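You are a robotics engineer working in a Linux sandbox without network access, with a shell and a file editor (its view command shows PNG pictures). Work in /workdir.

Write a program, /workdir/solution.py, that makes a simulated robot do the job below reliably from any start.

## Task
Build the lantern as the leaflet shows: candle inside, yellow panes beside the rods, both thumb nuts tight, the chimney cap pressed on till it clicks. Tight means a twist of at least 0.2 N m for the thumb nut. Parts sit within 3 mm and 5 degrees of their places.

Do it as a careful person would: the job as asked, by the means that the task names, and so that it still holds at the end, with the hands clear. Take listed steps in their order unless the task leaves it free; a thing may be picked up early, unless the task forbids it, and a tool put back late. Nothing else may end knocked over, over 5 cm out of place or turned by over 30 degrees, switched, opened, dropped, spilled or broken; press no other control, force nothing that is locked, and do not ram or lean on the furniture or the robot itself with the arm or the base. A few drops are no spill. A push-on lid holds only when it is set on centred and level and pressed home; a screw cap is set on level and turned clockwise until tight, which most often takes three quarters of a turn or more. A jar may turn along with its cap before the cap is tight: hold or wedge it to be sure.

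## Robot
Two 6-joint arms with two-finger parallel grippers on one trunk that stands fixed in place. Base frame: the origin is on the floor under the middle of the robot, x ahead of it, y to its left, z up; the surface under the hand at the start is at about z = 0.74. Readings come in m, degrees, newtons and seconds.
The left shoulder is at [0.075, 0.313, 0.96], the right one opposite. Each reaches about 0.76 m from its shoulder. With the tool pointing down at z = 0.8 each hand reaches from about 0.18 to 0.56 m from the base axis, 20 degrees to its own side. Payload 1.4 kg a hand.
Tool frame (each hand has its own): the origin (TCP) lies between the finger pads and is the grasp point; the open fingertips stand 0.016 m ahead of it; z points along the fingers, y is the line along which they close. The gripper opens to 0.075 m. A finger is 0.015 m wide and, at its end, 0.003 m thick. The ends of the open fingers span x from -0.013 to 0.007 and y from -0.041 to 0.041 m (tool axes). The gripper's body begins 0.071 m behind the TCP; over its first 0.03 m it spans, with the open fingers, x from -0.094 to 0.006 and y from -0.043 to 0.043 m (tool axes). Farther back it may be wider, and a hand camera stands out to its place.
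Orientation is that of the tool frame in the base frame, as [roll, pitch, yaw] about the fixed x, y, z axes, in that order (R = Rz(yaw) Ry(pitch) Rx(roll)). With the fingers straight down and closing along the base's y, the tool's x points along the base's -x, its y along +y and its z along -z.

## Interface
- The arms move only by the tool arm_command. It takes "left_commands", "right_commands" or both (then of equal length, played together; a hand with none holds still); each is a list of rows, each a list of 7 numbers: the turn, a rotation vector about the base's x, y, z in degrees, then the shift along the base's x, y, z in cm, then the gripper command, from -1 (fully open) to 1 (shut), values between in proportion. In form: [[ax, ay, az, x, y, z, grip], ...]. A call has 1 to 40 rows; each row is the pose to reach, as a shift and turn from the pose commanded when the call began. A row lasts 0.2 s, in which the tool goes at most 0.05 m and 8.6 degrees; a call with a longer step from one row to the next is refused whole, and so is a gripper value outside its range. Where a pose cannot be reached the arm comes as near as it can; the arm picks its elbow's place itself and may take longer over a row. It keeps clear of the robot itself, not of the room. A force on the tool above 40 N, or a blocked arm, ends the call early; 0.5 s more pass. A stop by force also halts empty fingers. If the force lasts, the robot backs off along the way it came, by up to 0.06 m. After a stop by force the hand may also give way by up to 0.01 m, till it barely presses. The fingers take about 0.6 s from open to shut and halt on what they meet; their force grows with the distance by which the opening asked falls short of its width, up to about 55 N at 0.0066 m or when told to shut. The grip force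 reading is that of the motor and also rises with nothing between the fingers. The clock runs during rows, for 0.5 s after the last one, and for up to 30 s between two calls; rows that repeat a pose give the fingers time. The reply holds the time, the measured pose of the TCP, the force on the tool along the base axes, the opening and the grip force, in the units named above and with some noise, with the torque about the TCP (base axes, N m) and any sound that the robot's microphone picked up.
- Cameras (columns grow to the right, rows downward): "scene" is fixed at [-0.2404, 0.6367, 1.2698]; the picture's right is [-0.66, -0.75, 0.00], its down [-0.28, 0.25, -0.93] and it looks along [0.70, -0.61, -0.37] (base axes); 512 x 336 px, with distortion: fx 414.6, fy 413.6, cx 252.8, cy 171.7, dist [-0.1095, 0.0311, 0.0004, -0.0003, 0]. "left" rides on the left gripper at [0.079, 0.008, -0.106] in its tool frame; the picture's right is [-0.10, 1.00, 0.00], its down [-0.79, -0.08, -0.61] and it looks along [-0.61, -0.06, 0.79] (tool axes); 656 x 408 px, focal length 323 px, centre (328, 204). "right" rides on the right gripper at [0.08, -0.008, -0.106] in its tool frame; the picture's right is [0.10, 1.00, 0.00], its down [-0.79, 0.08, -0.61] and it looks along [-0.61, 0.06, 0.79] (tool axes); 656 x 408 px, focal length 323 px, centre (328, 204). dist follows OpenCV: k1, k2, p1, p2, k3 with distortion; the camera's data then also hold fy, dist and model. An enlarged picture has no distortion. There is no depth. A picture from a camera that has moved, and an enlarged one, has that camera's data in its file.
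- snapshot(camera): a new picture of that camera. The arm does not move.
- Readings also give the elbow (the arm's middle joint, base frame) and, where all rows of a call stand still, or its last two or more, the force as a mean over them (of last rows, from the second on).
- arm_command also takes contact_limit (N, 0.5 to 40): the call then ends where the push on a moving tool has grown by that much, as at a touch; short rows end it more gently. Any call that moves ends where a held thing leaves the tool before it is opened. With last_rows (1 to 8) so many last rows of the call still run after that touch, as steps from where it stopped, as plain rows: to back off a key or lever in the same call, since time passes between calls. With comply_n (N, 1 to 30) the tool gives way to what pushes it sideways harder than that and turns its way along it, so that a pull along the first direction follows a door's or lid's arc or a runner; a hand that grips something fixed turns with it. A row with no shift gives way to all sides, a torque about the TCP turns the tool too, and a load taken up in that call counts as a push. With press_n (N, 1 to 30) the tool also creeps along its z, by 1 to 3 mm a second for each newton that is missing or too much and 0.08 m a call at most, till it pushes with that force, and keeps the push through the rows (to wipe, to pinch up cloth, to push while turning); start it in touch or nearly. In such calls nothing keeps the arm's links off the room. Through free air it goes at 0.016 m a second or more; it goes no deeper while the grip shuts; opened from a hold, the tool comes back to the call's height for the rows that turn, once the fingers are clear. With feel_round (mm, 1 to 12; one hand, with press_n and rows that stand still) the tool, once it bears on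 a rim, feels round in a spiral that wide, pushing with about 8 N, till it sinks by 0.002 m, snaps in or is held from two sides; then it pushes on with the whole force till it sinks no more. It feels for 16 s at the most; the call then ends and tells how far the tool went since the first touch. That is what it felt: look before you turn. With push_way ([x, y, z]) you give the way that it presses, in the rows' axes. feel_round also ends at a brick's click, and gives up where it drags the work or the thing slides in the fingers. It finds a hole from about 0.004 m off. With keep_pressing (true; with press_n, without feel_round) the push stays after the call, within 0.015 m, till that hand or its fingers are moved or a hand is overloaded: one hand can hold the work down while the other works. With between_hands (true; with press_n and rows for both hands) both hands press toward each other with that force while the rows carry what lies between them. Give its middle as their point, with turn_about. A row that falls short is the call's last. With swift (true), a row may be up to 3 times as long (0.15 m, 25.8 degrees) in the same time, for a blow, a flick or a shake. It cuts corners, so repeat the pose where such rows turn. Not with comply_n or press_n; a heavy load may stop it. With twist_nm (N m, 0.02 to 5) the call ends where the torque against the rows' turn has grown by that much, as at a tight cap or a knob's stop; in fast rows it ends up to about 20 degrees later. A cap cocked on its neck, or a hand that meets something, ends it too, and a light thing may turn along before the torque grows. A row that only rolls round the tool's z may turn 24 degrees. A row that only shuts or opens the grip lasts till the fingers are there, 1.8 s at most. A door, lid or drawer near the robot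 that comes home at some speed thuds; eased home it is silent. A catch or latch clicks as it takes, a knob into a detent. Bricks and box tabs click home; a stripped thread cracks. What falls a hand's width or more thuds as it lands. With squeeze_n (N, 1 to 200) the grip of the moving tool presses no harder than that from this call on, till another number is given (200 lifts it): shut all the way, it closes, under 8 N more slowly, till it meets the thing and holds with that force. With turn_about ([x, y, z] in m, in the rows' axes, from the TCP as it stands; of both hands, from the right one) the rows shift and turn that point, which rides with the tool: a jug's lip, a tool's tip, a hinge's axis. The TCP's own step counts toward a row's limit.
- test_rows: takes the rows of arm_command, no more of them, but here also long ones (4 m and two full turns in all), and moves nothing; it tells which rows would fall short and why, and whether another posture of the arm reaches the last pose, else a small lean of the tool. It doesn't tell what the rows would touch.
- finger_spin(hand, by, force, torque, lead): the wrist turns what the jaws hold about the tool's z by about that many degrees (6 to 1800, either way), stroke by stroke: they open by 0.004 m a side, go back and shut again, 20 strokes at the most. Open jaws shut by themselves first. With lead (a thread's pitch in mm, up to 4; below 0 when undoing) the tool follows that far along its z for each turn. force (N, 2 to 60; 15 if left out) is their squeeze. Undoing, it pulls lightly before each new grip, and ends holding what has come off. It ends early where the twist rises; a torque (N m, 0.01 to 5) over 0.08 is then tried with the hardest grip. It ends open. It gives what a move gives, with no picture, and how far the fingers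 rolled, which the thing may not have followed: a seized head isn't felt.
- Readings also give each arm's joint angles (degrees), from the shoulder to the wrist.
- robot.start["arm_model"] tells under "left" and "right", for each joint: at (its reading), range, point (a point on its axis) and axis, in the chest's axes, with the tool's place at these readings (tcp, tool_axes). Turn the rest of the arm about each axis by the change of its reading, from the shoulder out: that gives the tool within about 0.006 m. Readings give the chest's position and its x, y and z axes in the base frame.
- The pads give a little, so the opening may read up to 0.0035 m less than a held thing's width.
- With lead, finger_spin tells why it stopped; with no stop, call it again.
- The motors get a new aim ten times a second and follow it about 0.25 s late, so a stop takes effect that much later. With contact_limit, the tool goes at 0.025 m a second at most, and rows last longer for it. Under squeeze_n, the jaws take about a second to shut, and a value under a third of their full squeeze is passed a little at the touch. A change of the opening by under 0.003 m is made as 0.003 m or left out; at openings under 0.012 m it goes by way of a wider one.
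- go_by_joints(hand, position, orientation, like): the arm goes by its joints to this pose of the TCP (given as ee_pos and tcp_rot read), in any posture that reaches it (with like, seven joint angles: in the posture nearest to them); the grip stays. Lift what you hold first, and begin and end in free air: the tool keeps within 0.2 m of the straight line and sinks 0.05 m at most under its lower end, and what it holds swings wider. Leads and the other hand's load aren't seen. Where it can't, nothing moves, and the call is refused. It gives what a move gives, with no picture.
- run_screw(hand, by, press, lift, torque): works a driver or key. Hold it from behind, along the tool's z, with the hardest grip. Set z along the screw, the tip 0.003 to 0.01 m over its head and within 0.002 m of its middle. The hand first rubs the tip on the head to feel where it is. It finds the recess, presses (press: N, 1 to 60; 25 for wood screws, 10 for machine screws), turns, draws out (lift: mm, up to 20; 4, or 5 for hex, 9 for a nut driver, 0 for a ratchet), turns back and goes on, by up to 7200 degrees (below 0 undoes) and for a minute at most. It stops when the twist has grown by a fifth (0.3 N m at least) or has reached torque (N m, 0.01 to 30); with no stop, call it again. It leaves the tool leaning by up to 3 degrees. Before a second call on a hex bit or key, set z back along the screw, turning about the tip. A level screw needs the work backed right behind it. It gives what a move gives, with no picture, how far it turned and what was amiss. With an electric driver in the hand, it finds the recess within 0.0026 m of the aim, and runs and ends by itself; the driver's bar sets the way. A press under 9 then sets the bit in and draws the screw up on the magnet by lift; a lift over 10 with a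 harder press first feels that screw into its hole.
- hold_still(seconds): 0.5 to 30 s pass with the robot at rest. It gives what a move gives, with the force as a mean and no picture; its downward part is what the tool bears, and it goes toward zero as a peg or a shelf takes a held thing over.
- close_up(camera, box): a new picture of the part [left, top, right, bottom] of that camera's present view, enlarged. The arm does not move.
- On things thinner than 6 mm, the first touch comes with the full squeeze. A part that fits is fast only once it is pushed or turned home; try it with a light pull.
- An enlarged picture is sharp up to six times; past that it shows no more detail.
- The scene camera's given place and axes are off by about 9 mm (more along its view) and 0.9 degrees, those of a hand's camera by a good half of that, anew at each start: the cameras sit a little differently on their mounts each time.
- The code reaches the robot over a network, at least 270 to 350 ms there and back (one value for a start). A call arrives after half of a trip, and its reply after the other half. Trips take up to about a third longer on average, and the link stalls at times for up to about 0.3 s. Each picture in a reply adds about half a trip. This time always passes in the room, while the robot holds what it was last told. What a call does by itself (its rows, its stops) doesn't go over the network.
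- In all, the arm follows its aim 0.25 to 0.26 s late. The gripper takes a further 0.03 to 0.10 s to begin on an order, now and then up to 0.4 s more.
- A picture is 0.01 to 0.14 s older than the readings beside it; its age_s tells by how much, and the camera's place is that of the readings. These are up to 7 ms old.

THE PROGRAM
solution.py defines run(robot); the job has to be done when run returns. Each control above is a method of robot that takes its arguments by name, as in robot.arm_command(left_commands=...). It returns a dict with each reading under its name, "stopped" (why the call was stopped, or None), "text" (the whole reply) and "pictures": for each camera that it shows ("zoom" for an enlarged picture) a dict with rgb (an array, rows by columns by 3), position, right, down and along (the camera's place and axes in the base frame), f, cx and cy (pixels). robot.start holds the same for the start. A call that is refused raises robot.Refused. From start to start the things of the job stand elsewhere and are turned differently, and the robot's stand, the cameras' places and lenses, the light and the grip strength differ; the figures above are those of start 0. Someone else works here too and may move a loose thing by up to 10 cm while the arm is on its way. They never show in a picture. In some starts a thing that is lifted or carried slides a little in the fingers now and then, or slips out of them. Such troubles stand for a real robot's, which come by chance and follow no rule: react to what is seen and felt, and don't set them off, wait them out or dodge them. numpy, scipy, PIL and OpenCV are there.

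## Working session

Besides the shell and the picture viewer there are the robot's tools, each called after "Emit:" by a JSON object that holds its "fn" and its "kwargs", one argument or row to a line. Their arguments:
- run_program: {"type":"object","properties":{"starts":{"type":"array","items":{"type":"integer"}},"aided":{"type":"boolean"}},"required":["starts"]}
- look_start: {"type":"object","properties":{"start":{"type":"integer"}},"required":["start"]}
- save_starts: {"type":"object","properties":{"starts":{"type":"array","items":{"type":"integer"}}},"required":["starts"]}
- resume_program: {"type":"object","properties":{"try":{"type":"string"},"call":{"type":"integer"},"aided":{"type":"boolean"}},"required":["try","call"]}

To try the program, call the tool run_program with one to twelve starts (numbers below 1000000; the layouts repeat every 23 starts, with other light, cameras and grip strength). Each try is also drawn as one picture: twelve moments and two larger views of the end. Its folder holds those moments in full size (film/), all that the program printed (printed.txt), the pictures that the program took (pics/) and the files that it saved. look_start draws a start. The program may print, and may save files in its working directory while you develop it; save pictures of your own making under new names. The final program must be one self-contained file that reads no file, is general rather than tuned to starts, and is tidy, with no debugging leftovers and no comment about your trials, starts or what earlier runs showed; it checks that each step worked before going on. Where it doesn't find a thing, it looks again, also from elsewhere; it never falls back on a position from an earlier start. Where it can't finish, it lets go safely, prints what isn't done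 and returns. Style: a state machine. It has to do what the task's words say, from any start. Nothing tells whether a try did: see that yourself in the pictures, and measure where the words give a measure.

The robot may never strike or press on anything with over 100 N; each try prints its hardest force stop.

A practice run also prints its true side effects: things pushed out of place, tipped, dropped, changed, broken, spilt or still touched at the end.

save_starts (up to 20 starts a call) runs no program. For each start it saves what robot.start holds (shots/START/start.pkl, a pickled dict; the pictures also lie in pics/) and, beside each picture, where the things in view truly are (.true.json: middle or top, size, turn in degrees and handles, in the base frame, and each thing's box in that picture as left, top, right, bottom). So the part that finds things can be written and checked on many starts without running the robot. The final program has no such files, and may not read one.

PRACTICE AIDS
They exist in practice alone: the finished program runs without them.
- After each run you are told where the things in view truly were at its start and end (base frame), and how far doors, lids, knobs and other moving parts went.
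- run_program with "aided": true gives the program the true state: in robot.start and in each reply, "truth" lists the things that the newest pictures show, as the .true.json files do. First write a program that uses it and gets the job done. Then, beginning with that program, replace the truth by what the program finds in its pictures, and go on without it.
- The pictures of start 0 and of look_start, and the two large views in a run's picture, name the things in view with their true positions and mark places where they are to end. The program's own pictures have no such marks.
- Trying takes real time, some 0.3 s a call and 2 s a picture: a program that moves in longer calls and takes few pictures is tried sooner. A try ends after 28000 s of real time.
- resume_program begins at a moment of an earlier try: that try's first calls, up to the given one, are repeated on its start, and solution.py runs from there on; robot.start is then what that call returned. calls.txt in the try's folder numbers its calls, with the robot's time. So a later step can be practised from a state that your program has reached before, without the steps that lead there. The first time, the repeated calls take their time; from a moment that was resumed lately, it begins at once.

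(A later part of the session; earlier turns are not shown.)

Emit:
{"fn": "run_program", "kwargs": {
  "starts": [115,116,117,118,119,120,121,122,123,124,125,126],
  "aided": true
}}

```text
start 115: the program ran to its end; ended at 153 s after 68 calls; force stops 0; side effects: none; picture: runs/031_start115/film.png
truly, at the start (base frame, m): lantern base middle [0.486, 0.076, 0.813], turned -106.0 degrees; grooved post middle [0.591, 0.258, 0.812], turned -90.0 degrees; grooved post middle [0.545, 0.258, 0.812], turned -90.0 degrees; grooved post middle [0.499, 0.258, 0.812], turned -90.0 degrees; grooved post middle [0.453, 0.258, 0.812], turned -90.0 degrees; red glass pane middle [0.589, 0.364, 0.802], turned -90.0 degrees; red glass pane middle [0.543, 0.364, 0.802], turned -90.0 degrees; yellow glass pane middle [0.5, 0.364, 0.802], turned -90.0 degrees; yellow glass pane middle [0.454, 0.364, 0.802], turned -90.0 degrees; pillar candle middle [0.371, -0.104, 0.77], turned -67.0 degrees; lantern roof middle [0.603, -0.239, 0.781], turned -95.0 degrees; thumb nut middle [0.39, -0.193, 0.747], turned 150.0 degrees; thumb nut middle [0.491, -0.257, 0.757], turned 85.0 degrees; chimney cap middle [0.479, -0.353, 0.757], turned 7.0 degrees; striped cloth middle [0.477, -0.515, 0.761], its own corners [[0.583, -0.501, 0.753], [0.55, -0.593, 0.741], [0.472, -0.566, 0.788], [0.414, -0.419, 0.741]], 25% lying open; teal t-shirt middle [0.503, 0.589, 0.772], its own corners (two of the hem, then the upper outer ends) [[0.424, 0.585, 0.741], [0.496, 0.593, 0.741], [0.552, 0.491, 0.741], [0.448, 0.666, 0.741]], the middle of its top edge [0.587, 0.567, 0.745], 20% lying open
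truly, at the end (base frame, m): lantern base middle [0.486, 0.076, 0.813], turned -106.0 degrees; grooved post middle [0.591, 0.258, 0.812], turned -90.0 degrees; grooved post middle [0.545, 0.258, 0.812], turned -90.0 degrees; grooved post middle [0.499, 0.258, 0.812], turned -90.0 degrees; grooved post middle [0.453, 0.258, 0.812], turned -90.0 degrees; red glass pane middle [0.589, 0.364, 0.802], turned -90.0 degrees; red glass pane middle [0.543, 0.364, 0.802], turned -90.0 degrees; yellow glass pane middle [0.5, 0.364, 0.802], turned -90.0 degrees; yellow glass pane middle [0.454, 0.364, 0.802], turned -90.0 degrees; pillar candle middle [0.371, -0.104, 0.77], turned -67.0 degrees; lantern roof middle [0.603, -0.239, 0.781], turned -95.0 degrees; thumb nut middle [0.39, -0.193, 0.747], turned 150.0 degrees; thumb nut middle [0.491, -0.257, 0.757], turned 85.0 degrees; chimney cap middle [0.479, -0.353, 0.757], turned 7.0 degrees; pane stand middle [0.522, 0.324, 0.757], turned -90.0 degrees; square parts board middle [0.568, -0.236, 0.745], turned -95.0 degrees

start 116: the program ran to its end; ended at 128 s after 61 calls; force stops 0; side effects: none; picture: runs/031_start116/film.png
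truly, at the start (base frame, m): lantern base middle [0.475, 0.079, 0.813], turned -76.0 degrees; grooved post middle [0.577, 0.245, 0.812], turned -98.0 degrees; grooved post middle [0.532, 0.251, 0.812], turned -98.0 degrees; grooved post middle [0.486, 0.258, 0.812], turned -98.0 degrees; grooved post middle [0.441, 0.264, 0.812], turned -98.0 degrees; red glass pane middle [0.591, 0.35, 0.802], turned -98.0 degrees; red glass pane middle [0.545, 0.356, 0.802], turned -98.0 degrees; yellow glass pane middle [0.503, 0.363, 0.802], turned -98.0 degrees; yellow glass pane middle [0.457, 0.369, 0.802], turned -98.0 degrees; pillar candle middle [0.4, -0.108, 0.77], turned -123.0 degrees; lantern roof middle [0.632, -0.312, 0.781], turned -157.0 degrees; thumb nut middle [0.503, -0.176, 0.757], turned 30.0 degrees; thumb nut middle [0.491, -0.256, 0.757], turned 92.0 degrees; chimney cap middle [0.446, -0.32, 0.758], turned 8.0 degrees; square parts board middle [0.565, -0.227, 0.745], turned -88.0 degrees; teal t-shirt middle [0.503, 0.589, 0.772], its own corners (two of the hem, then the upper outer ends) [[0.424, 0.585, 0.741], [0.496, 0.593, 0.741], [0.552, 0.491, 0.741], [0.448, 0.666, 0.741]], the middle of its top edge [0.587, 0.566, 0.745], 20% lying open
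truly, at the end (base frame, m): lantern base middle [0.475, 0.079, 0.813], turned -76.0 degrees; grooved post middle [0.577, 0.245, 0.812], turned -98.0 degrees; grooved post middle [0.532, 0.251, 0.812], turned -98.0 degrees; grooved post middle [0.486, 0.258, 0.812], turned -98.0 degrees; grooved post middle [0.441, 0.264, 0.812], turned -98.0 degrees; red glass pane middle [0.591, 0.35, 0.802], turned -98.0 degrees; red glass pane middle [0.545, 0.356, 0.802], turned -98.0 degrees; yellow glass pane middle [0.503, 0.363, 0.802], turned -98.0 degrees; yellow glass pane middle [0.457, 0.369, 0.802], turned -98.0 degrees; pillar candle middle [0.4, -0.108, 0.77], turned -123.0 degrees; lantern roof middle [0.632, -0.312, 0.781], turned -157.0 degrees; thumb nut middle [0.503, -0.176, 0.757], turned 30.0 degrees; thumb nut middle [0.491, -0.256, 0.757], turned 92.0 degrees; chimney cap middle [0.446, -0.32, 0.758], turned 8.0 degrees; pane stand middle [0.518, 0.32, 0.757], turned -98.0 degrees; square parts board middle [0.565, -0.227, 0.745], turned -88.0 degrees

start 117: the program ran to its end; ended at 132 s after 63 calls; force stops 0; side effects: none; picture: runs/031_start117/film.png
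truly, at the start (base frame, m): lantern base middle [0.494, 0.018, 0.813], turned -111.0 degrees; grooved post middle [0.603, 0.204, 0.812], turned -81.0 degrees; grooved post middle [0.557, 0.197, 0.812], turned -81.0 degrees; grooved post middle [0.512, 0.189, 0.812], turned -81.0 degrees; grooved post middle [0.466, 0.182, 0.812], turned -81.0 degrees; red glass pane middle [0.584, 0.308, 0.802], turned -81.0 degrees; red glass pane middle [0.539, 0.301, 0.802], turned -81.0 degrees; yellow glass pane middle [0.497, 0.294, 0.802], turned -81.0 degrees; yellow glass pane middle [0.451, 0.287, 0.802], turned -81.0 degrees; pillar candle middle [0.415, -0.225, 0.77], turned 141.0 degrees; lantern roof middle [0.646, -0.326, 0.781], turned 176.0 degrees; thumb nut middle [0.501, -0.243, 0.757], turned 38.0 degrees; thumb nut middle [0.485, -0.287, 0.757], turned 90.0 degrees; chimney cap middle [0.494, -0.414, 0.752], turned 11.0 degrees; teal t-shirt middle [0.503, 0.539, 0.772], its own corners (two of the hem, then the upper outer ends) [[0.424, 0.535, 0.741], [0.496, 0.543, 0.741], [0.552, 0.441, 0.741], [0.448, 0.616, 0.741]], the middle of its top edge [0.587, 0.517, 0.745], 20% lying open; square parts board middle [0.56, -0.26, 0.745], turned -90.0 degrees
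truly, at the end (base frame, m): lantern base middle [0.494, 0.018, 0.813], turned -111.0 degrees; grooved post middle [0.603, 0.204, 0.812], turned -81.0 degrees; grooved post middle [0.557, 0.197, 0.812], turned -81.0 degrees; grooved post middle [0.512, 0.189, 0.812], turned -81.0 degrees; grooved post middle [0.466, 0.182, 0.812], turned -81.0 degrees; red glass pane middle [0.584, 0.308, 0.802], turned -81.0 degrees; red glass pane middle [0.539, 0.301, 0.802], turned -81.0 degrees; yellow glass pane middle [0.497, 0.294, 0.802], turned -81.0 degrees; yellow glass pane middle [0.451, 0.287, 0.802], turned -81.0 degrees; pillar candle middle [0.415, -0.225, 0.77], turned 141.0 degrees; lantern roof middle [0.646, -0.326, 0.781], turned 176.0 degrees; thumb nut middle [0.501, -0.243, 0.757], turned 38.0 degrees; thumb nut middle [0.485, -0.287, 0.757], turned 90.0 degrees; chimney cap middle [0.494, -0.414, 0.752], turned 11.0 degrees; pane stand middle [0.524, 0.258, 0.757], turned -81.0 degrees; square parts board middle [0.56, -0.26, 0.745], turned -90.0 degrees

start 118: the program ran to its end; ended at 130 s after 61 calls; force stops 0; side effects: none; picture: runs/031_start118/film.png
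truly, at the start (base frame, m): lantern base middle [0.466, 0.041, 0.813], turned -108.0 degrees; grooved post middle [0.62, 0.25, 0.812], turned -91.0 degrees; grooved post middle [0.574, 0.25, 0.812], turned -91.0 degrees; grooved post middle [0.528, 0.251, 0.812], turned -91.0 degrees; grooved post middle [0.482, 0.251, 0.812], turned -91.0 degrees; red glass pane middle [0.619, 0.356, 0.802], turned -91.0 degrees; red glass pane middle [0.573, 0.356, 0.802], turned -91.0 degrees; yellow glass pane middle [0.484, 0.357, 0.802], turned -91.0 degrees; pillar candle middle [0.525, -0.171, 0.78], turned 169.0 degrees; lantern roof middle [0.644, -0.244, 0.781], turned 98.0 degrees; thumb nut middle [0.419, -0.192, 0.747], turned 139.0 degrees; thumb nut middle [0.477, -0.231, 0.757], turned 92.0 degrees; chimney cap middle [0.489, -0.341, 0.752], turned -132.0 degrees; striped cloth middle [0.477, -0.515, 0.761], its own corners [[0.583, -0.501, 0.753], [0.55, -0.593, 0.741], [0.472, -0.566, 0.788], [0.414, -0.419, 0.741]], 25% lying open; teal t-shirt middle [0.503, 0.589, 0.772], its own corners (two of the hem, then the upper outer ends) [[0.424, 0.585, 0.741], [0.496, 0.593, 0.741], [0.552, 0.491, 0.741], [0.448, 0.666, 0.741]], the middle of its top edge [0.587, 0.567, 0.745], 20% lying open; pane stand middle [0.551, 0.316, 0.757], turned -91.0 degrees
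truly, at the end (base frame, m): lantern base middle [0.466, 0.041, 0.813], turned -108.0 degrees; grooved post middle [0.62, 0.25, 0.812], turned -91.0 degrees; grooved post middle [0.574, 0.25, 0.812], turned -91.0 degrees; grooved post middle [0.528, 0.251, 0.812], turned -91.0 degrees; grooved post middle [0.482, 0.251, 0.812], turned -91.0 degrees; red glass pane middle [0.619, 0.356, 0.802], turned -91.0 degrees; red glass pane middle [0.573, 0.356, 0.802], turned -91.0 degrees; yellow glass pane middle [0.53, 0.357, 0.802], turned -91.0 degrees; yellow glass pane middle [0.484, 0.357, 0.802], turned -91.0 degrees; pillar candle middle [0.525, -0.171, 0.78], turned 169.0 degrees; lantern roof middle [0.644, -0.244, 0.781], turned 98.0 degrees; thumb nut middle [0.419, -0.192, 0.747], turned 139.0 degrees; thumb nut middle [0.477, -0.231, 0.757], turned 92.0 degrees; chimney cap middle [0.489, -0.341, 0.752], turned -132.0 degrees; square parts board middle [0.551, -0.202, 0.745], turned -88.0 degrees; pane stand middle [0.551, 0.316, 0.757], turned -91.0 degrees

start 119: the program ran to its end; ended at 131 s after 61 calls; force stops 0; side effects: none; picture: runs/031_start119/film.png
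truly, at the start (base frame, m): lantern base middle [0.464, 0.115, 0.813], turned -102.0 degrees; grooved post middle [0.598, 0.283, 0.812], turned -93.0 degrees; grooved post middle [0.553, 0.286, 0.812], turned -93.0 degrees; grooved post middle [0.507, 0.288, 0.812], turned -93.0 degrees; grooved post middle [0.461, 0.29, 0.812], turned -93.0 degrees; red glass pane middle [0.602, 0.389, 0.802], turned -93.0 degrees; red glass pane middle [0.556, 0.392, 0.802], turned -93.0 degrees; yellow glass pane middle [0.513, 0.394, 0.802], turned -93.0 degrees; yellow glass pane middle [0.467, 0.396, 0.802], turned -93.0 degrees; pillar candle middle [0.401, -0.082, 0.77], turned 16.0 degrees; lantern roof middle [0.626, -0.247, 0.781], turned -57.0 degrees; thumb nut middle [0.459, -0.099, 0.757], turned -152.0 degrees; thumb nut middle [0.485, -0.187, 0.757], turned 90.0 degrees; chimney cap middle [0.471, -0.319, 0.752], turned 44.0 degrees; striped cloth middle [0.477, -0.465, 0.761], its own corners [[0.583, -0.451, 0.753], [0.55, -0.543, 0.741], [0.472, -0.516, 0.788], [0.414, -0.369, 0.741]], 25% lying open; teal t-shirt middle [0.503, 0.639, 0.772], its own corners (two of the hem, then the upper outer ends) [[0.424, 0.635, 0.741], [0.496, 0.643, 0.741], [0.552, 0.541, 0.741], [0.448, 0.716, 0.741]], the middle of its top edge [0.587, 0.617, 0.745], 20% lying open
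truly, at the end (base frame, m): lantern base middle [0.464, 0.115, 0.813], turned -102.0 degrees; grooved post middle [0.598, 0.283, 0.812], turned -93.0 degrees; grooved post middle [0.553, 0.286, 0.812], turned -93.0 degrees; grooved post middle [0.507, 0.288, 0.812], turned -93.0 degrees; grooved post middle [0.461, 0.29, 0.812], turned -93.0 degrees; red glass pane middle [0.602, 0.389, 0.802], turned -93.0 degrees; red glass pane middle [0.556, 0.392, 0.802], turned -93.0 degrees; yellow glass pane middle [0.513, 0.394, 0.802], turned -93.0 degrees; yellow glass pane middle [0.467, 0.396, 0.802], turned -93.0 degrees; pillar candle middle [0.401, -0.082, 0.77], turned 16.0 degrees; lantern roof middle [0.626, -0.247, 0.781], turned -57.0 degrees; thumb nut middle [0.459, -0.099, 0.757], turned -152.0 degrees; thumb nut middle [0.485, -0.187, 0.757], turned 90.0 degrees; chimney cap middle [0.471, -0.319, 0.752], turned 44.0 degrees; square parts board middle [0.56, -0.16, 0.745], turned -90.0 degrees; pane stand middle [0.533, 0.353, 0.757], turned -93.0 degrees

start 120: the program ran to its end; ended at 16 s after 7 calls; force stops 0; side effects: none; picture: runs/031_start120/film.png
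truly, at the start (base frame, m): lantern base middle [0.505, 0.171, 0.813], turned -76.0 degrees; grooved post middle [0.561, 0.337, 0.812], turned -108.0 degrees; grooved post middle [0.517, 0.352, 0.812], turned -108.0 degrees; grooved post middle [0.473, 0.366, 0.812], turned -108.0 degrees; grooved post middle [0.43, 0.381, 0.812], turned -108.0 degrees; red glass pane middle [0.593, 0.439, 0.802], turned -108.0 degrees; red glass pane middle [0.549, 0.453, 0.802], turned -108.0 degrees; yellow glass pane middle [0.508, 0.467, 0.802], turned -108.0 degrees; yellow glass pane middle [0.465, 0.481, 0.802], turned -108.0 degrees; pillar candle middle [0.397, 0.013, 0.77], turned 74.0 degrees; lantern roof middle [0.595, -0.11, 0.781], turned -90.0 degrees; thumb nut middle [0.383, -0.076, 0.747], turned -153.0 degrees; thumb nut middle [0.485, -0.137, 0.757], turned 90.0 degrees; chimney cap middle [0.466, -0.255, 0.752], turned 95.0 degrees; striped cloth middle [0.477, -0.415, 0.761], its own corners [[0.583, -0.401, 0.753], [0.55, -0.493, 0.741], [0.472, -0.466, 0.788], [0.414, -0.319, 0.741]], 25% lying open; teal t-shirt middle [0.503, 0.689, 0.772], its own corners (two of the hem, then the upper outer ends) [[0.424, 0.685, 0.741], [0.496, 0.693, 0.741], [0.552, 0.591, 0.741], [0.448, 0.766, 0.741]], the middle of its top edge [0.587, 0.666, 0.745], 20% lying open
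truly, at the end (base frame, m): lantern base middle [0.505, 0.171, 0.813], turned -76.0 degrees; grooved post middle [0.561, 0.337, 0.812], turned -108.0 degrees; grooved post middle [0.517, 0.352, 0.812], turned -108.0 degrees; grooved post middle [0.473, 0.366, 0.812], turned -108.0 degrees; grooved post middle [0.43, 0.381, 0.812], turned -108.0 degrees; red glass pane middle [0.593, 0.439, 0.802], turned -108.0 degrees; red glass pane middle [0.549, 0.453, 0.802], turned -108.0 degrees; yellow glass pane middle [0.508, 0.467, 0.802], turned -108.0 degrees; yellow glass pane middle [0.465, 0.481, 0.802], turned -108.0 degrees; pillar candle middle [0.397, 0.013, 0.77], turned 74.0 degrees; lantern roof middle [0.595, -0.11, 0.781], turned -90.0 degrees; thumb nut middle [0.383, -0.076, 0.747], turned -153.0 degrees; thumb nut middle [0.485, -0.137, 0.757], turned 90.0 degrees; chimney cap middle [0.466, -0.255, 0.752], turned 95.0 degrees; square parts board middle [0.56, -0.11, 0.745], turned -90.0 degrees; pane stand middle [0.516, 0.422, 0.757], turned -108.0 degrees

start 121: the program ran to its end; ended at 126 s after 61 calls; force stops 0; side effects: none; picture: runs/031_start121/film.png
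truly, at the start (base frame, m): lantern base middle [0.489, -0.001, 0.813], turned -61.0 degrees; grooved post middle [0.608, 0.204, 0.812], turned -88.0 degrees; grooved post middle [0.562, 0.202, 0.812], turned -88.0 degrees; grooved post middle [0.516, 0.201, 0.812], turned -88.0 degrees; grooved post middle [0.47, 0.199, 0.812], turned -88.0 degrees; red glass pane middle [0.602, 0.31, 0.802], turned -88.0 degrees; red glass pane middle [0.556, 0.308, 0.802], turned -88.0 degrees; yellow glass pane middle [0.513, 0.307, 0.802], turned -88.0 degrees; yellow glass pane middle [0.467, 0.305, 0.802], turned -88.0 degrees; pillar candle middle [0.394, -0.208, 0.77], turned 93.0 degrees; lantern roof middle [0.653, -0.309, 0.781], turned 152.0 degrees; thumb nut middle [0.388, -0.264, 0.747], turned 54.0 degrees; thumb nut middle [0.485, -0.287, 0.757], turned 90.0 degrees; chimney cap middle [0.464, -0.413, 0.752], turned -77.0 degrees; teal t-shirt middle [0.503, 0.539, 0.772], its own corners (two of the hem, then the upper outer ends) [[0.424, 0.535, 0.741], [0.496, 0.543, 0.741], [0.552, 0.441, 0.741], [0.448, 0.616, 0.741]], the middle of its top edge [0.587, 0.517, 0.745], 20% lying open; square parts board middle [0.56, -0.26, 0.745], turned -90.0 degrees
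truly, at the end (base frame, m): lantern base middle [0.489, -0.001, 0.813], turned -61.0 degrees; grooved post middle [0.608, 0.204, 0.812], turned -88.0 degrees; grooved post middle [0.562, 0.202, 0.812], turned -88.0 degrees; grooved post middle [0.516, 0.201, 0.812], turned -88.0 degrees; grooved post middle [0.47, 0.199, 0.812], turned -88.0 degrees; red glass pane middle [0.602, 0.31, 0.802], turned -88.0 degrees; red glass pane middle [0.556, 0.308, 0.802], turned -88.0 degrees; yellow glass pane middle [0.513, 0.307, 0.802], turned -88.0 degrees; yellow glass pane middle [0.467, 0.305, 0.802], turned -88.0 degrees; pillar candle middle [0.394, -0.208, 0.77], turned 93.0 degrees; lantern roof middle [0.653, -0.309, 0.781], turned 152.0 degrees; thumb nut middle [0.388, -0.264, 0.747], turned 54.0 degrees; thumb nut middle [0.485, -0.287, 0.757], turned 90.0 degrees; chimney cap middle [0.464, -0.413, 0.752], turned -77.0 degrees; pane stand middle [0.536, 0.268, 0.757], turned -88.0 degrees; square parts board middle [0.56, -0.26, 0.745], turned -90.0 degrees

start 122: the program ran to its end; ended at 131 s after 61 calls; force stops 0; side effects: none; picture: runs/031_start122/film.png
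truly, at the start (base frame, m): lantern base middle [0.485, 0.052, 0.813], turned -76.0 degrees; grooved post middle [0.617, 0.247, 0.812], turned -86.0 degrees; grooved post middle [0.571, 0.244, 0.812], turned -86.0 degrees; grooved post middle [0.525, 0.241, 0.812], turned -86.0 degrees; grooved post middle [0.479, 0.238, 0.812], turned -86.0 degrees; red glass pane middle [0.608, 0.353, 0.802], turned -86.0 degrees; red glass pane middle [0.562, 0.35, 0.802], turned -86.0 degrees; yellow glass pane middle [0.519, 0.347, 0.802], turned -86.0 degrees; yellow glass pane middle [0.474, 0.344, 0.802], turned -86.0 degrees; pillar candle middle [0.584, -0.063, 0.759], turned 3.0 degrees; lantern roof middle [0.638, -0.214, 0.781], turned 4.0 degrees; thumb nut middle [0.411, -0.189, 0.747], turned 102.0 degrees; thumb nut middle [0.48, -0.237, 0.757], turned 89.0 degrees; chimney cap middle [0.457, -0.327, 0.759], turned -173.0 degrees; square parts board middle [0.555, -0.212, 0.745], turned -91.0 degrees; teal t-shirt middle [0.503, 0.589, 0.772], its own corners (two of the hem, then the upper outer ends) [[0.424, 0.585, 0.741], [0.496, 0.593, 0.741], [0.552, 0.491, 0.741], [0.448, 0.666, 0.741]], the middle of its top edge [0.587, 0.567, 0.745], 20% lying open
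truly, at the end (base frame, m): lantern base middle [0.485, 0.052, 0.813], turned -76.0 degrees; grooved post middle [0.617, 0.247, 0.812], turned -86.0 degrees; grooved post middle [0.571, 0.244, 0.812], turned -86.0 degrees; grooved post middle [0.525, 0.241, 0.812], turned -86.0 degrees; grooved post middle [0.479, 0.238, 0.812], turned -86.0 degrees; red glass pane middle [0.608, 0.353, 0.802], turned -86.0 degrees; red glass pane middle [0.562, 0.35, 0.802], turned -86.0 degrees; yellow glass pane middle [0.519, 0.347, 0.802], turned -86.0 degrees; yellow glass pane middle [0.474, 0.344, 0.802], turned -86.0 degrees; pillar candle middle [0.584, -0.063, 0.759], turned 3.0 degrees; lantern roof middle [0.638, -0.214, 0.781], turned 4.0 degrees; thumb nut middle [0.411, -0.189, 0.747], turned 102.0 degrees; thumb nut middle [0.48, -0.237, 0.757], turned 89.0 degrees; chimney cap middle [0.457, -0.327, 0.759], turned -173.0 degrees; pane stand middle [0.543, 0.308, 0.757], turned -86.0 degrees; square parts board middle [0.555, -0.212, 0.745], turned -91.0 degrees

start 123: the program ran to its end; ended at 133 s after 61 calls; force stops 0; side effects: none; picture: runs/031_start123/film.png
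truly, at the start (base frame, m): lantern base middle [0.507, -0.074, 0.813], turned -76.0 degrees; grooved post middle [0.563, 0.138, 0.812], turned -104.0 degrees; grooved post middle [0.518, 0.149, 0.812], turned -104.0 degrees; grooved post middle [0.473, 0.16, 0.812], turned -104.0 degrees; grooved post middle [0.429, 0.171, 0.812], turned -104.0 degrees; red glass pane middle [0.587, 0.241, 0.802], turned -104.0 degrees; red glass pane middle [0.542, 0.252, 0.802], turned -104.0 degrees; yellow glass pane middle [0.501, 0.262, 0.802], turned -104.0 degrees; yellow glass pane middle [0.456, 0.274, 0.802], turned -104.0 degrees; pillar candle middle [0.485, -0.23, 0.78], turned 90.0 degrees; lantern roof middle [0.605, -0.326, 0.781], turned 95.0 degrees; thumb nut middle [0.422, -0.277, 0.747], turned -50.0 degrees; thumb nut middle [0.485, -0.337, 0.757], turned 90.0 degrees; chimney cap middle [0.523, -0.458, 0.752], turned -180.0 degrees; teal t-shirt middle [0.503, 0.489, 0.772], its own corners (two of the hem, then the upper outer ends) [[0.424, 0.485, 0.741], [0.496, 0.493, 0.741], [0.552, 0.391, 0.741], [0.448, 0.566, 0.741]], the middle of its top edge [0.587, 0.467, 0.745], 20% lying open; striped cloth middle [0.477, -0.615, 0.761], its own corners [[0.583, -0.601, 0.753], [0.55, -0.693, 0.741], [0.472, -0.666, 0.788], [0.414, -0.519, 0.741]], 25% lying open
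truly, at the end (base frame, m): lantern base middle [0.507, -0.074, 0.813], turned -76.0 degrees; grooved post middle [0.563, 0.138, 0.812], turned -104.0 degrees; grooved post middle [0.518, 0.149, 0.812], turned -104.0 degrees; grooved post middle [0.473, 0.16, 0.812], turned -104.0 degrees; grooved post middle [0.429, 0.171, 0.812], turned -104.0 degrees; red glass pane middle [0.587, 0.241, 0.802], turned -104.0 degrees; red glass pane middle [0.542, 0.252, 0.802], turned -104.0 degrees; yellow glass pane middle [0.501, 0.262, 0.802], turned -104.0 degrees; yellow glass pane middle [0.456, 0.274, 0.802], turned -104.0 degrees; pillar candle middle [0.485, -0.23, 0.78], turned 90.0 degrees; lantern roof middle [0.605, -0.326, 0.781], turned 95.0 degrees; thumb nut middle [0.422, -0.277, 0.747], turned -50.0 degrees; thumb nut middle [0.485, -0.337, 0.757], turned 90.0 degrees; chimney cap middle [0.523, -0.458, 0.752], turned -180.0 degrees; pane stand middle [0.512, 0.218, 0.757], turned -104.0 degrees; square parts board middle [0.56, -0.31, 0.745], turned -90.0 degrees

start 124: the program ran to its end; ended at 136 s after 66 calls; force stops 0; side effects: none; picture: runs/031_start124/film.png
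truly, at the start (base frame, m): lantern base middle [0.474, -0.025, 0.813], turned -109.0 degrees; grooved post middle [0.627, 0.155, 0.812], turned -86.0 degrees; grooved post middle [0.581, 0.152, 0.812], turned -86.0 degrees; grooved post middle [0.536, 0.148, 0.812], turned -86.0 degrees; grooved post middle [0.49, 0.145, 0.812], turned -86.0 degrees; red glass pane middle [0.618, 0.261, 0.802], turned -86.0 degrees; red glass pane middle [0.572, 0.257, 0.802], turned -86.0 degrees; yellow glass pane middle [0.529, 0.254, 0.802], turned -86.0 degrees; yellow glass pane middle [0.483, 0.251, 0.802], turned -86.0 degrees; pillar candle middle [0.503, -0.219, 0.78], turned -22.0 degrees; lantern roof middle [0.655, -0.337, 0.781], turned -167.0 degrees; thumb nut middle [0.43, -0.25, 0.747], turned 96.0 degrees; thumb nut middle [0.485, -0.337, 0.757], turned 90.0 degrees; chimney cap middle [0.412, -0.391, 0.752], turned 111.0 degrees; teal t-shirt middle [0.503, 0.489, 0.772], its own corners (two of the hem, then the upper outer ends) [[0.424, 0.485, 0.741], [0.496, 0.493, 0.741], [0.552, 0.391, 0.741], [0.448, 0.566, 0.741]], the middle of its top edge [0.587, 0.466, 0.745], 20% lying open; square parts board middle [0.56, -0.31, 0.745], turned -90.0 degrees
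truly, at the end (base frame, m): lantern base middle [0.474, -0.025, 0.813], turned -109.0 degrees; grooved post middle [0.627, 0.155, 0.812], turned -86.0 degrees; grooved post middle [0.581, 0.152, 0.812], turned -86.0 degrees; grooved post middle [0.536, 0.148, 0.812], turned -86.0 degrees; grooved post middle [0.49, 0.145, 0.812], turned -86.0 degrees; red glass pane middle [0.618, 0.261, 0.802], turned -86.0 degrees; red glass pane middle [0.572, 0.257, 0.802], turned -86.0 degrees; yellow glass pane middle [0.529, 0.254, 0.802], turned -86.0 degrees; yellow glass pane middle [0.483, 0.251, 0.802], turned -86.0 degrees; pillar candle middle [0.503, -0.219, 0.78], turned -22.0 degrees; lantern roof middle [0.655, -0.337, 0.781], turned -167.0 degrees; thumb nut middle [0.43, -0.25, 0.747], turned 96.0 degrees; thumb nut middle [0.485, -0.337, 0.757], turned 90.0 degrees; chimney cap middle [0.412, -0.391, 0.752], turned 111.0 degrees; pane stand middle [0.554, 0.216, 0.757], turned -86.0 degrees; square parts board middle [0.56, -0.31, 0.745], turned -90.0 degrees

start 125: the program ran to its end; ended at 127 s after 61 calls; force stops 0; side effects: none; picture: runs/031_start125/film.png
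truly, at the start (base frame, m): lantern base middle [0.487, 0.006, 0.813], turned -124.0 degrees; grooved post middle [0.599, 0.184, 0.812], turned -95.0 degrees; grooved post middle [0.554, 0.188, 0.812], turned -95.0 degrees; grooved post middle [0.508, 0.192, 0.812], turned -95.0 degrees; grooved post middle [0.462, 0.196, 0.812], turned -95.0 degrees; red glass pane middle [0.607, 0.29, 0.802], turned -95.0 degrees; red glass pane middle [0.561, 0.294, 0.802], turned -95.0 degrees; yellow glass pane middle [0.519, 0.297, 0.802], turned -95.0 degrees; yellow glass pane middle [0.473, 0.301, 0.802], turned -95.0 degrees; pillar candle middle [0.483, -0.23, 0.78], turned 42.0 degrees; lantern roof middle [0.595, -0.26, 0.781], turned -90.0 degrees; thumb nut middle [0.39, -0.253, 0.747], turned -32.0 degrees; thumb nut middle [0.485, -0.287, 0.757], turned 90.0 degrees; chimney cap middle [0.518, -0.417, 0.752], turned -178.0 degrees; teal t-shirt middle [0.503, 0.539, 0.772], its own corners (two of the hem, then the upper outer ends) [[0.424, 0.535, 0.741], [0.496, 0.543, 0.741], [0.552, 0.441, 0.741], [0.448, 0.616, 0.741]], the middle of its top edge [0.587, 0.516, 0.745], 20% lying open; square parts board middle [0.56, -0.26, 0.745], turned -90.0 degrees
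truly, at the end (base frame, m): lantern base middle [0.487, 0.006, 0.813], turned -124.0 degrees; grooved post middle [0.599, 0.184, 0.812], turned -95.0 degrees; grooved post middle [0.554, 0.188, 0.812], turned -95.0 degrees; grooved post middle [0.508, 0.192, 0.812], turned -95.0 degrees; grooved post middle [0.462, 0.196, 0.812], turned -95.0 degrees; red glass pane middle [0.607, 0.29, 0.802], turned -95.0 degrees; red glass pane middle [0.561, 0.294, 0.802], turned -95.0 degrees; yellow glass pane middle [0.519, 0.297, 0.802], turned -95.0 degrees; yellow glass pane middle [0.473, 0.301, 0.802], turned -95.0 degrees; pillar candle middle [0.483, -0.23, 0.78], turned 42.0 degrees; lantern roof middle [0.595, -0.26, 0.781], turned -90.0 degrees; thumb nut middle [0.39, -0.253, 0.747], turned -32.0 degrees; thumb nut middle [0.485, -0.287, 0.757], turned 90.0 degrees; chimney cap middle [0.518, -0.417, 0.752], turned -178.0 degrees; pane stand middle [0.536, 0.256, 0.757], turned -95.0 degrees; square parts board middle [0.56, -0.26, 0.745], turned -90.0 degrees

start 126: the program ran to its end; ended at 132 s after 63 calls; force stops 0; side effects: none; picture: runs/031_start126/film.png
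truly, at the start (base frame, m): lantern base middle [0.498, -0.049, 0.813], turned -79.0 degrees; grooved post middle [0.595, 0.124, 0.812], turned -101.0 degrees; grooved post middle [0.549, 0.132, 0.812], turned -101.0 degrees; grooved post middle [0.504, 0.141, 0.812], turned -101.0 degrees; grooved post middle [0.459, 0.149, 0.812], turned -101.0 degrees; red glass pane middle [0.613, 0.228, 0.802], turned -101.0 degrees; red glass pane middle [0.568, 0.237, 0.802], turned -101.0 degrees; yellow glass pane middle [0.526, 0.245, 0.802], turned -101.0 degrees; yellow glass pane middle [0.48, 0.253, 0.802], turned -101.0 degrees; pillar candle middle [0.429, -0.198, 0.77], turned -148.0 degrees; lantern roof middle [0.614, -0.35, 0.781], turned -101.0 degrees; thumb nut middle [0.39, -0.312, 0.747], turned 171.0 degrees; thumb nut middle [0.485, -0.337, 0.757], turned 90.0 degrees; chimney cap middle [0.478, -0.418, 0.762], turned -95.0 degrees; teal t-shirt middle [0.503, 0.489, 0.772], its own corners (two of the hem, then the upper outer ends) [[0.424, 0.485, 0.741], [0.496, 0.493, 0.741], [0.552, 0.391, 0.741], [0.448, 0.566, 0.741]], the middle of its top edge [0.587, 0.466, 0.745], 20% lying open; square parts board middle [0.56, -0.31, 0.745], turned -90.0 degrees
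truly, at the end (base frame, m): lantern base middle [0.498, -0.049, 0.813], turned -79.0 degrees; grooved post middle [0.595, 0.124, 0.812], turned -101.0 degrees; grooved post middle [0.549, 0.132, 0.812], turned -101.0 degrees; grooved post middle [0.504, 0.141, 0.812], turned -101.0 degrees; grooved post middle [0.459, 0.149, 0.812], turned -101.0 degrees; red glass pane middle [0.613, 0.228, 0.802], turned -101.0 degrees; red glass pane middle [0.568, 0.237, 0.802], turned -101.0 degrees; yellow glass pane middle [0.526, 0.245, 0.802], turned -101.0 degrees; yellow glass pane middle [0.48, 0.253, 0.802], turned -101.0 degrees; pillar candle middle [0.429, -0.198, 0.77], turned -148.0 degrees; lantern roof middle [0.614, -0.35, 0.781], turned -101.0 degrees; thumb nut middle [0.39, -0.312, 0.747], turned 171.0 degrees; thumb nut middle [0.485, -0.337, 0.757], turned 90.0 degrees; chimney cap middle [0.478, -0.418, 0.762], turned -95.0 degrees; pane stand middle [0.539, 0.201, 0.757], turned -101.0 degrees; square parts board middle [0.56, -0.31, 0.745], turned -90.0 degrees
```

```bash
cd /workdir && for r in runs/031_*; do echo "## $r"; grep -h 'TROUBLE\|candidates\|Trace\|Error' $r/trace.txt | cut -c1-170; grep -h 'large\|identify' $r/trace.txt | awk '{printf "%s:%s ", $4, $6} END{print ""}'; done; cat runs/031_start120/trace.txt | cut -c1-200
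```

```text
## runs/031_start115
30 t64 candidates ['cap', 'nut'] [(0.44, [483.0, -352.0, 757.0]), (0.41, [394.0, -191.0, 750.0]), (0.4, [494.0, -255.0, 758.0]), (0.14, [721.0, 219.0, 757.0])]
42 t95 candidates ['candle'] [(0.46, [721.0, 651.0, 768.0]), (0.44, [374.0, -100.0, 770.0]), (0.39, [413.0, -80.0, 768.0]), (0.32, [533.0, -506.0, 768.0]), (0.3, [701.0, 
48 t112 candidates ['candle'] [(0.51, [372.0, -101.0, 770.0]), (0.32, [705.0, -72.0, 759.0]), (0.27, [410.0, -95.0, 768.0]), (0.24, [464.0, -483.0, 768.0]), (0.24, [726.0
base:0.89 rack:0.92 roof:0.87 board:0.98 cap:0.98 nut:0.97 nut:0.97 candle:0.05 candle:0.87 
## runs/031_start116
30 t62 candidates ['cap', 'nut'] [(0.41, [498.0, -255.0, 758.0]), (0.4, [509.0, -173.0, 758.0]), (0.39, [453.0, -318.0, 759.0])]
42 t90 candidates ['candle'] [(0.51, [405.0, -107.0, 770.0]), (0.35, [447.0, -86.0, 768.0]), (0.3, [731.0, -73.0, 759.0]), (0.3, [535.0, -506.0, 768.0]), (0.27, [734.0, 6
base:0.94 rack:0.91 roof:0.90 board:0.94 nut:0.96 nut:0.96 cap:0.94 candle:0.89 
## runs/031_start117
32 t69 candidates ['cap', 'nut'] [(0.51, [507.0, -416.0, 752.0]), (0.39, [497.0, -288.0, 758.0]), (0.36, [513.0, -244.0, 758.0])]
44 t96 candidates ['candle'] [(0.4, [428.0, -225.0, 770.0]), (0.35, [747.0, -132.0, 759.0]), (0.27, [485.0, -525.0, 759.0]), (0.24, [747.0, 257.0, 759.0]), (0.22, [564.0,
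base:0.69 base:0.90 rack:0.91 roof:0.91 board:0.92 cap:0.97 nut:0.93 nut:0.94 candle:0.88 
## runs/031_start118
30 t61 candidates ['cap', 'nut'] [(0.56, [428.0, -194.0, 750.0]), (0.51, [496.0, -344.0, 752.0]), (0.45, [483.0, -234.0, 758.0])]
42 t91 candidates ['candle'] [(0.39, [530.0, -173.0, 780.0]), (0.32, [727.0, 631.0, 768.0]), (0.32, [533.0, -508.0, 768.0]), (0.3, [746.0, 661.0, 759.0]), (0.26, [706.0, 
base:0.98 rack:0.93 roof:0.83 board:0.99 nut:0.93 cap:0.99 nut:0.97 candle:0.88 
## runs/031_start119
30 t62 candidates ['cap', 'nut'] [(0.51, [466.0, -327.0, 752.0]), (0.41, [482.0, -197.0, 758.0]), (0.09, [456.0, -108.0, 758.0])]
42 t93 candidates ['candle'] [(0.48, [399.0, -90.0, 770.0]), (0.34, [439.0, -69.0, 768.0]), (0.29, [542.0, -501.0, 768.0]), (0.27, [707.0, -39.0, 759.0]), (0.24, [474.0, 
base:0.90 rack:0.92 roof:0.91 board:0.89 cap:0.97 nut:0.99 nut:0.95 candle:0.88 
## runs/031_start120
7 t16 TROUBLE survey no free way for the right arm
base:0.92 
## runs/031_start121
30 t60 candidates ['cap', 'nut'] [(0.45, [469.0, -413.0, 752.0]), (0.36, [490.0, -286.0, 758.0]), (0.13, [395.0, -262.0, 752.0])]
42 t89 candidates ['candle'] [(0.5, [399.0, -206.0, 770.0]), (0.38, [712.0, -115.0, 759.0]), (0.24, [723.0, 600.0, 768.0]), (0.22, [676.0, 598.0, 768.0]), (0.22, [476.0, 
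base:0.96 rack:0.90 roof:0.86 board:0.93 cap:0.97 nut:0.95 nut:0.97 candle:0.84 
## runs/031_start122
30 t61 candidates ['cap', 'nut'] [(0.57, [419.0, -185.0, 750.0]), (0.42, [486.0, -232.0, 758.0]), (0.34, [472.0, -324.0, 752.0])]
42 t87 candidates ['candle'] [(0.41, [594.0, -54.0, 759.0]), (0.33, [718.0, -44.0, 759.0]), (0.25, [485.0, -498.0, 768.0]), (0.24, [493.0, -529.0, 768.0]), (0.24, [536.0,
base:0.92 rack:0.90 roof:0.89 board:0.97 nut:0.93 nut:0.94 cap:0.97 candle:0.93 
## runs/031_start123
30 t64 candidates ['cap', 'nut'] [(0.49, [425.0, -282.0, 750.0]), (0.47, [525.0, -463.0, 752.0]), (0.39, [488.0, -341.0, 758.0])]
42 t95 candidates ['candle'] [(0.46, [487.0, -233.0, 780.0]), (0.29, [703.0, -173.0, 759.0]), (0.24, [649.0, 550.0, 768.0]), (0.23, [706.0, 188.0, 768.0]), (0.22, [671.0,
base:0.94 rack:0.91 roof:0.83 board:0.99 nut:0.94 cap:0.98 nut:0.94 candle:0.90 
## runs/031_start124
34 t69 candidates ['cap', 'nut'] [(0.53, [432.0, -255.0, 750.0]), (0.47, [486.0, -342.0, 758.0]), (0.16, [409.0, -387.0, 757.0])]
46 t95 candidates ['candle'] [(0.44, [504.0, -223.0, 780.0]), (0.37, [735.0, -205.0, 759.0]), (0.23, [711.0, 147.0, 768.0]), (0.23, [658.0, 548.0, 768.0]), (0.23, [675.0,
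base:0.91 rack:0.55 rack: rack:0.86 roof:0.93 board:0.97 nut:0.94 nut:0.96 cap:0.99 candle:0.87 
## runs/031_start125
30 t58 candidates ['cap', 'nut'] [(0.51, [516.0, -421.0, 752.0]), (0.35, [483.0, -291.0, 758.0]), (0.13, [390.0, -256.0, 752.0])]
42 t89 candidates ['candle'] [(0.47, [482.0, -233.0, 780.0]), (0.38, [693.0, -130.0, 759.0]), (0.24, [722.0, 595.0, 768.0]), (0.23, [697.0, 218.0, 768.0]), (0.22, [685.0,
base:0.94 rack:0.88 roof:0.84 board:1.00 cap:0.98 nut:0.96 nut:0.96 candle:0.87 
## runs/031_start126
30 t60 candidates ['cap', 'nut'] [(0.39, [491.0, -332.0, 758.0]), (0.37, [484.0, -414.0, 762.0])]
38 t83 candidates ['candle'] [(0.44, [433.0, -192.0, 770.0]), (0.35, [691.0, -186.0, 759.0]), (0.29, [480.0, -193.0, 768.0]), (0.23, [422.0, -243.0, 759.0]), (0.23, [476.
44 t98 candidates ['nut'] [(0.45, [395.0, -307.0, 748.0])]
base:0.94 rack:0.89 roof:0.82 board:0.87 nut:0.95 cap:0.96 candle:0.87 nut:0.89 
0 t0 ===== survey 
1 t0 fingers share 0.93 n 156 [[ 5.7  5.4 -7.6] yaw 0.0 lean 0.3]
2 t0 fingers share 0.92 n 144 [[-2.1  5.2  5.3] yaw 0.2 lean 0.3]
5 t9 large base share 0.92 n 310 [[491.5 195.6 756.6] yaw 108.9 lean 3.7]
7 t16 anchor share 0.97 n 672 [[514.4 197.6 759.6] yaw -71.4 lean 4.8] [17.52  2.16 19.6   4.67 -1.02 -0.27] 
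7 t16 TROUBLE survey no free way for the right arm
7 t16 ===== recover 
7 t16 END
```

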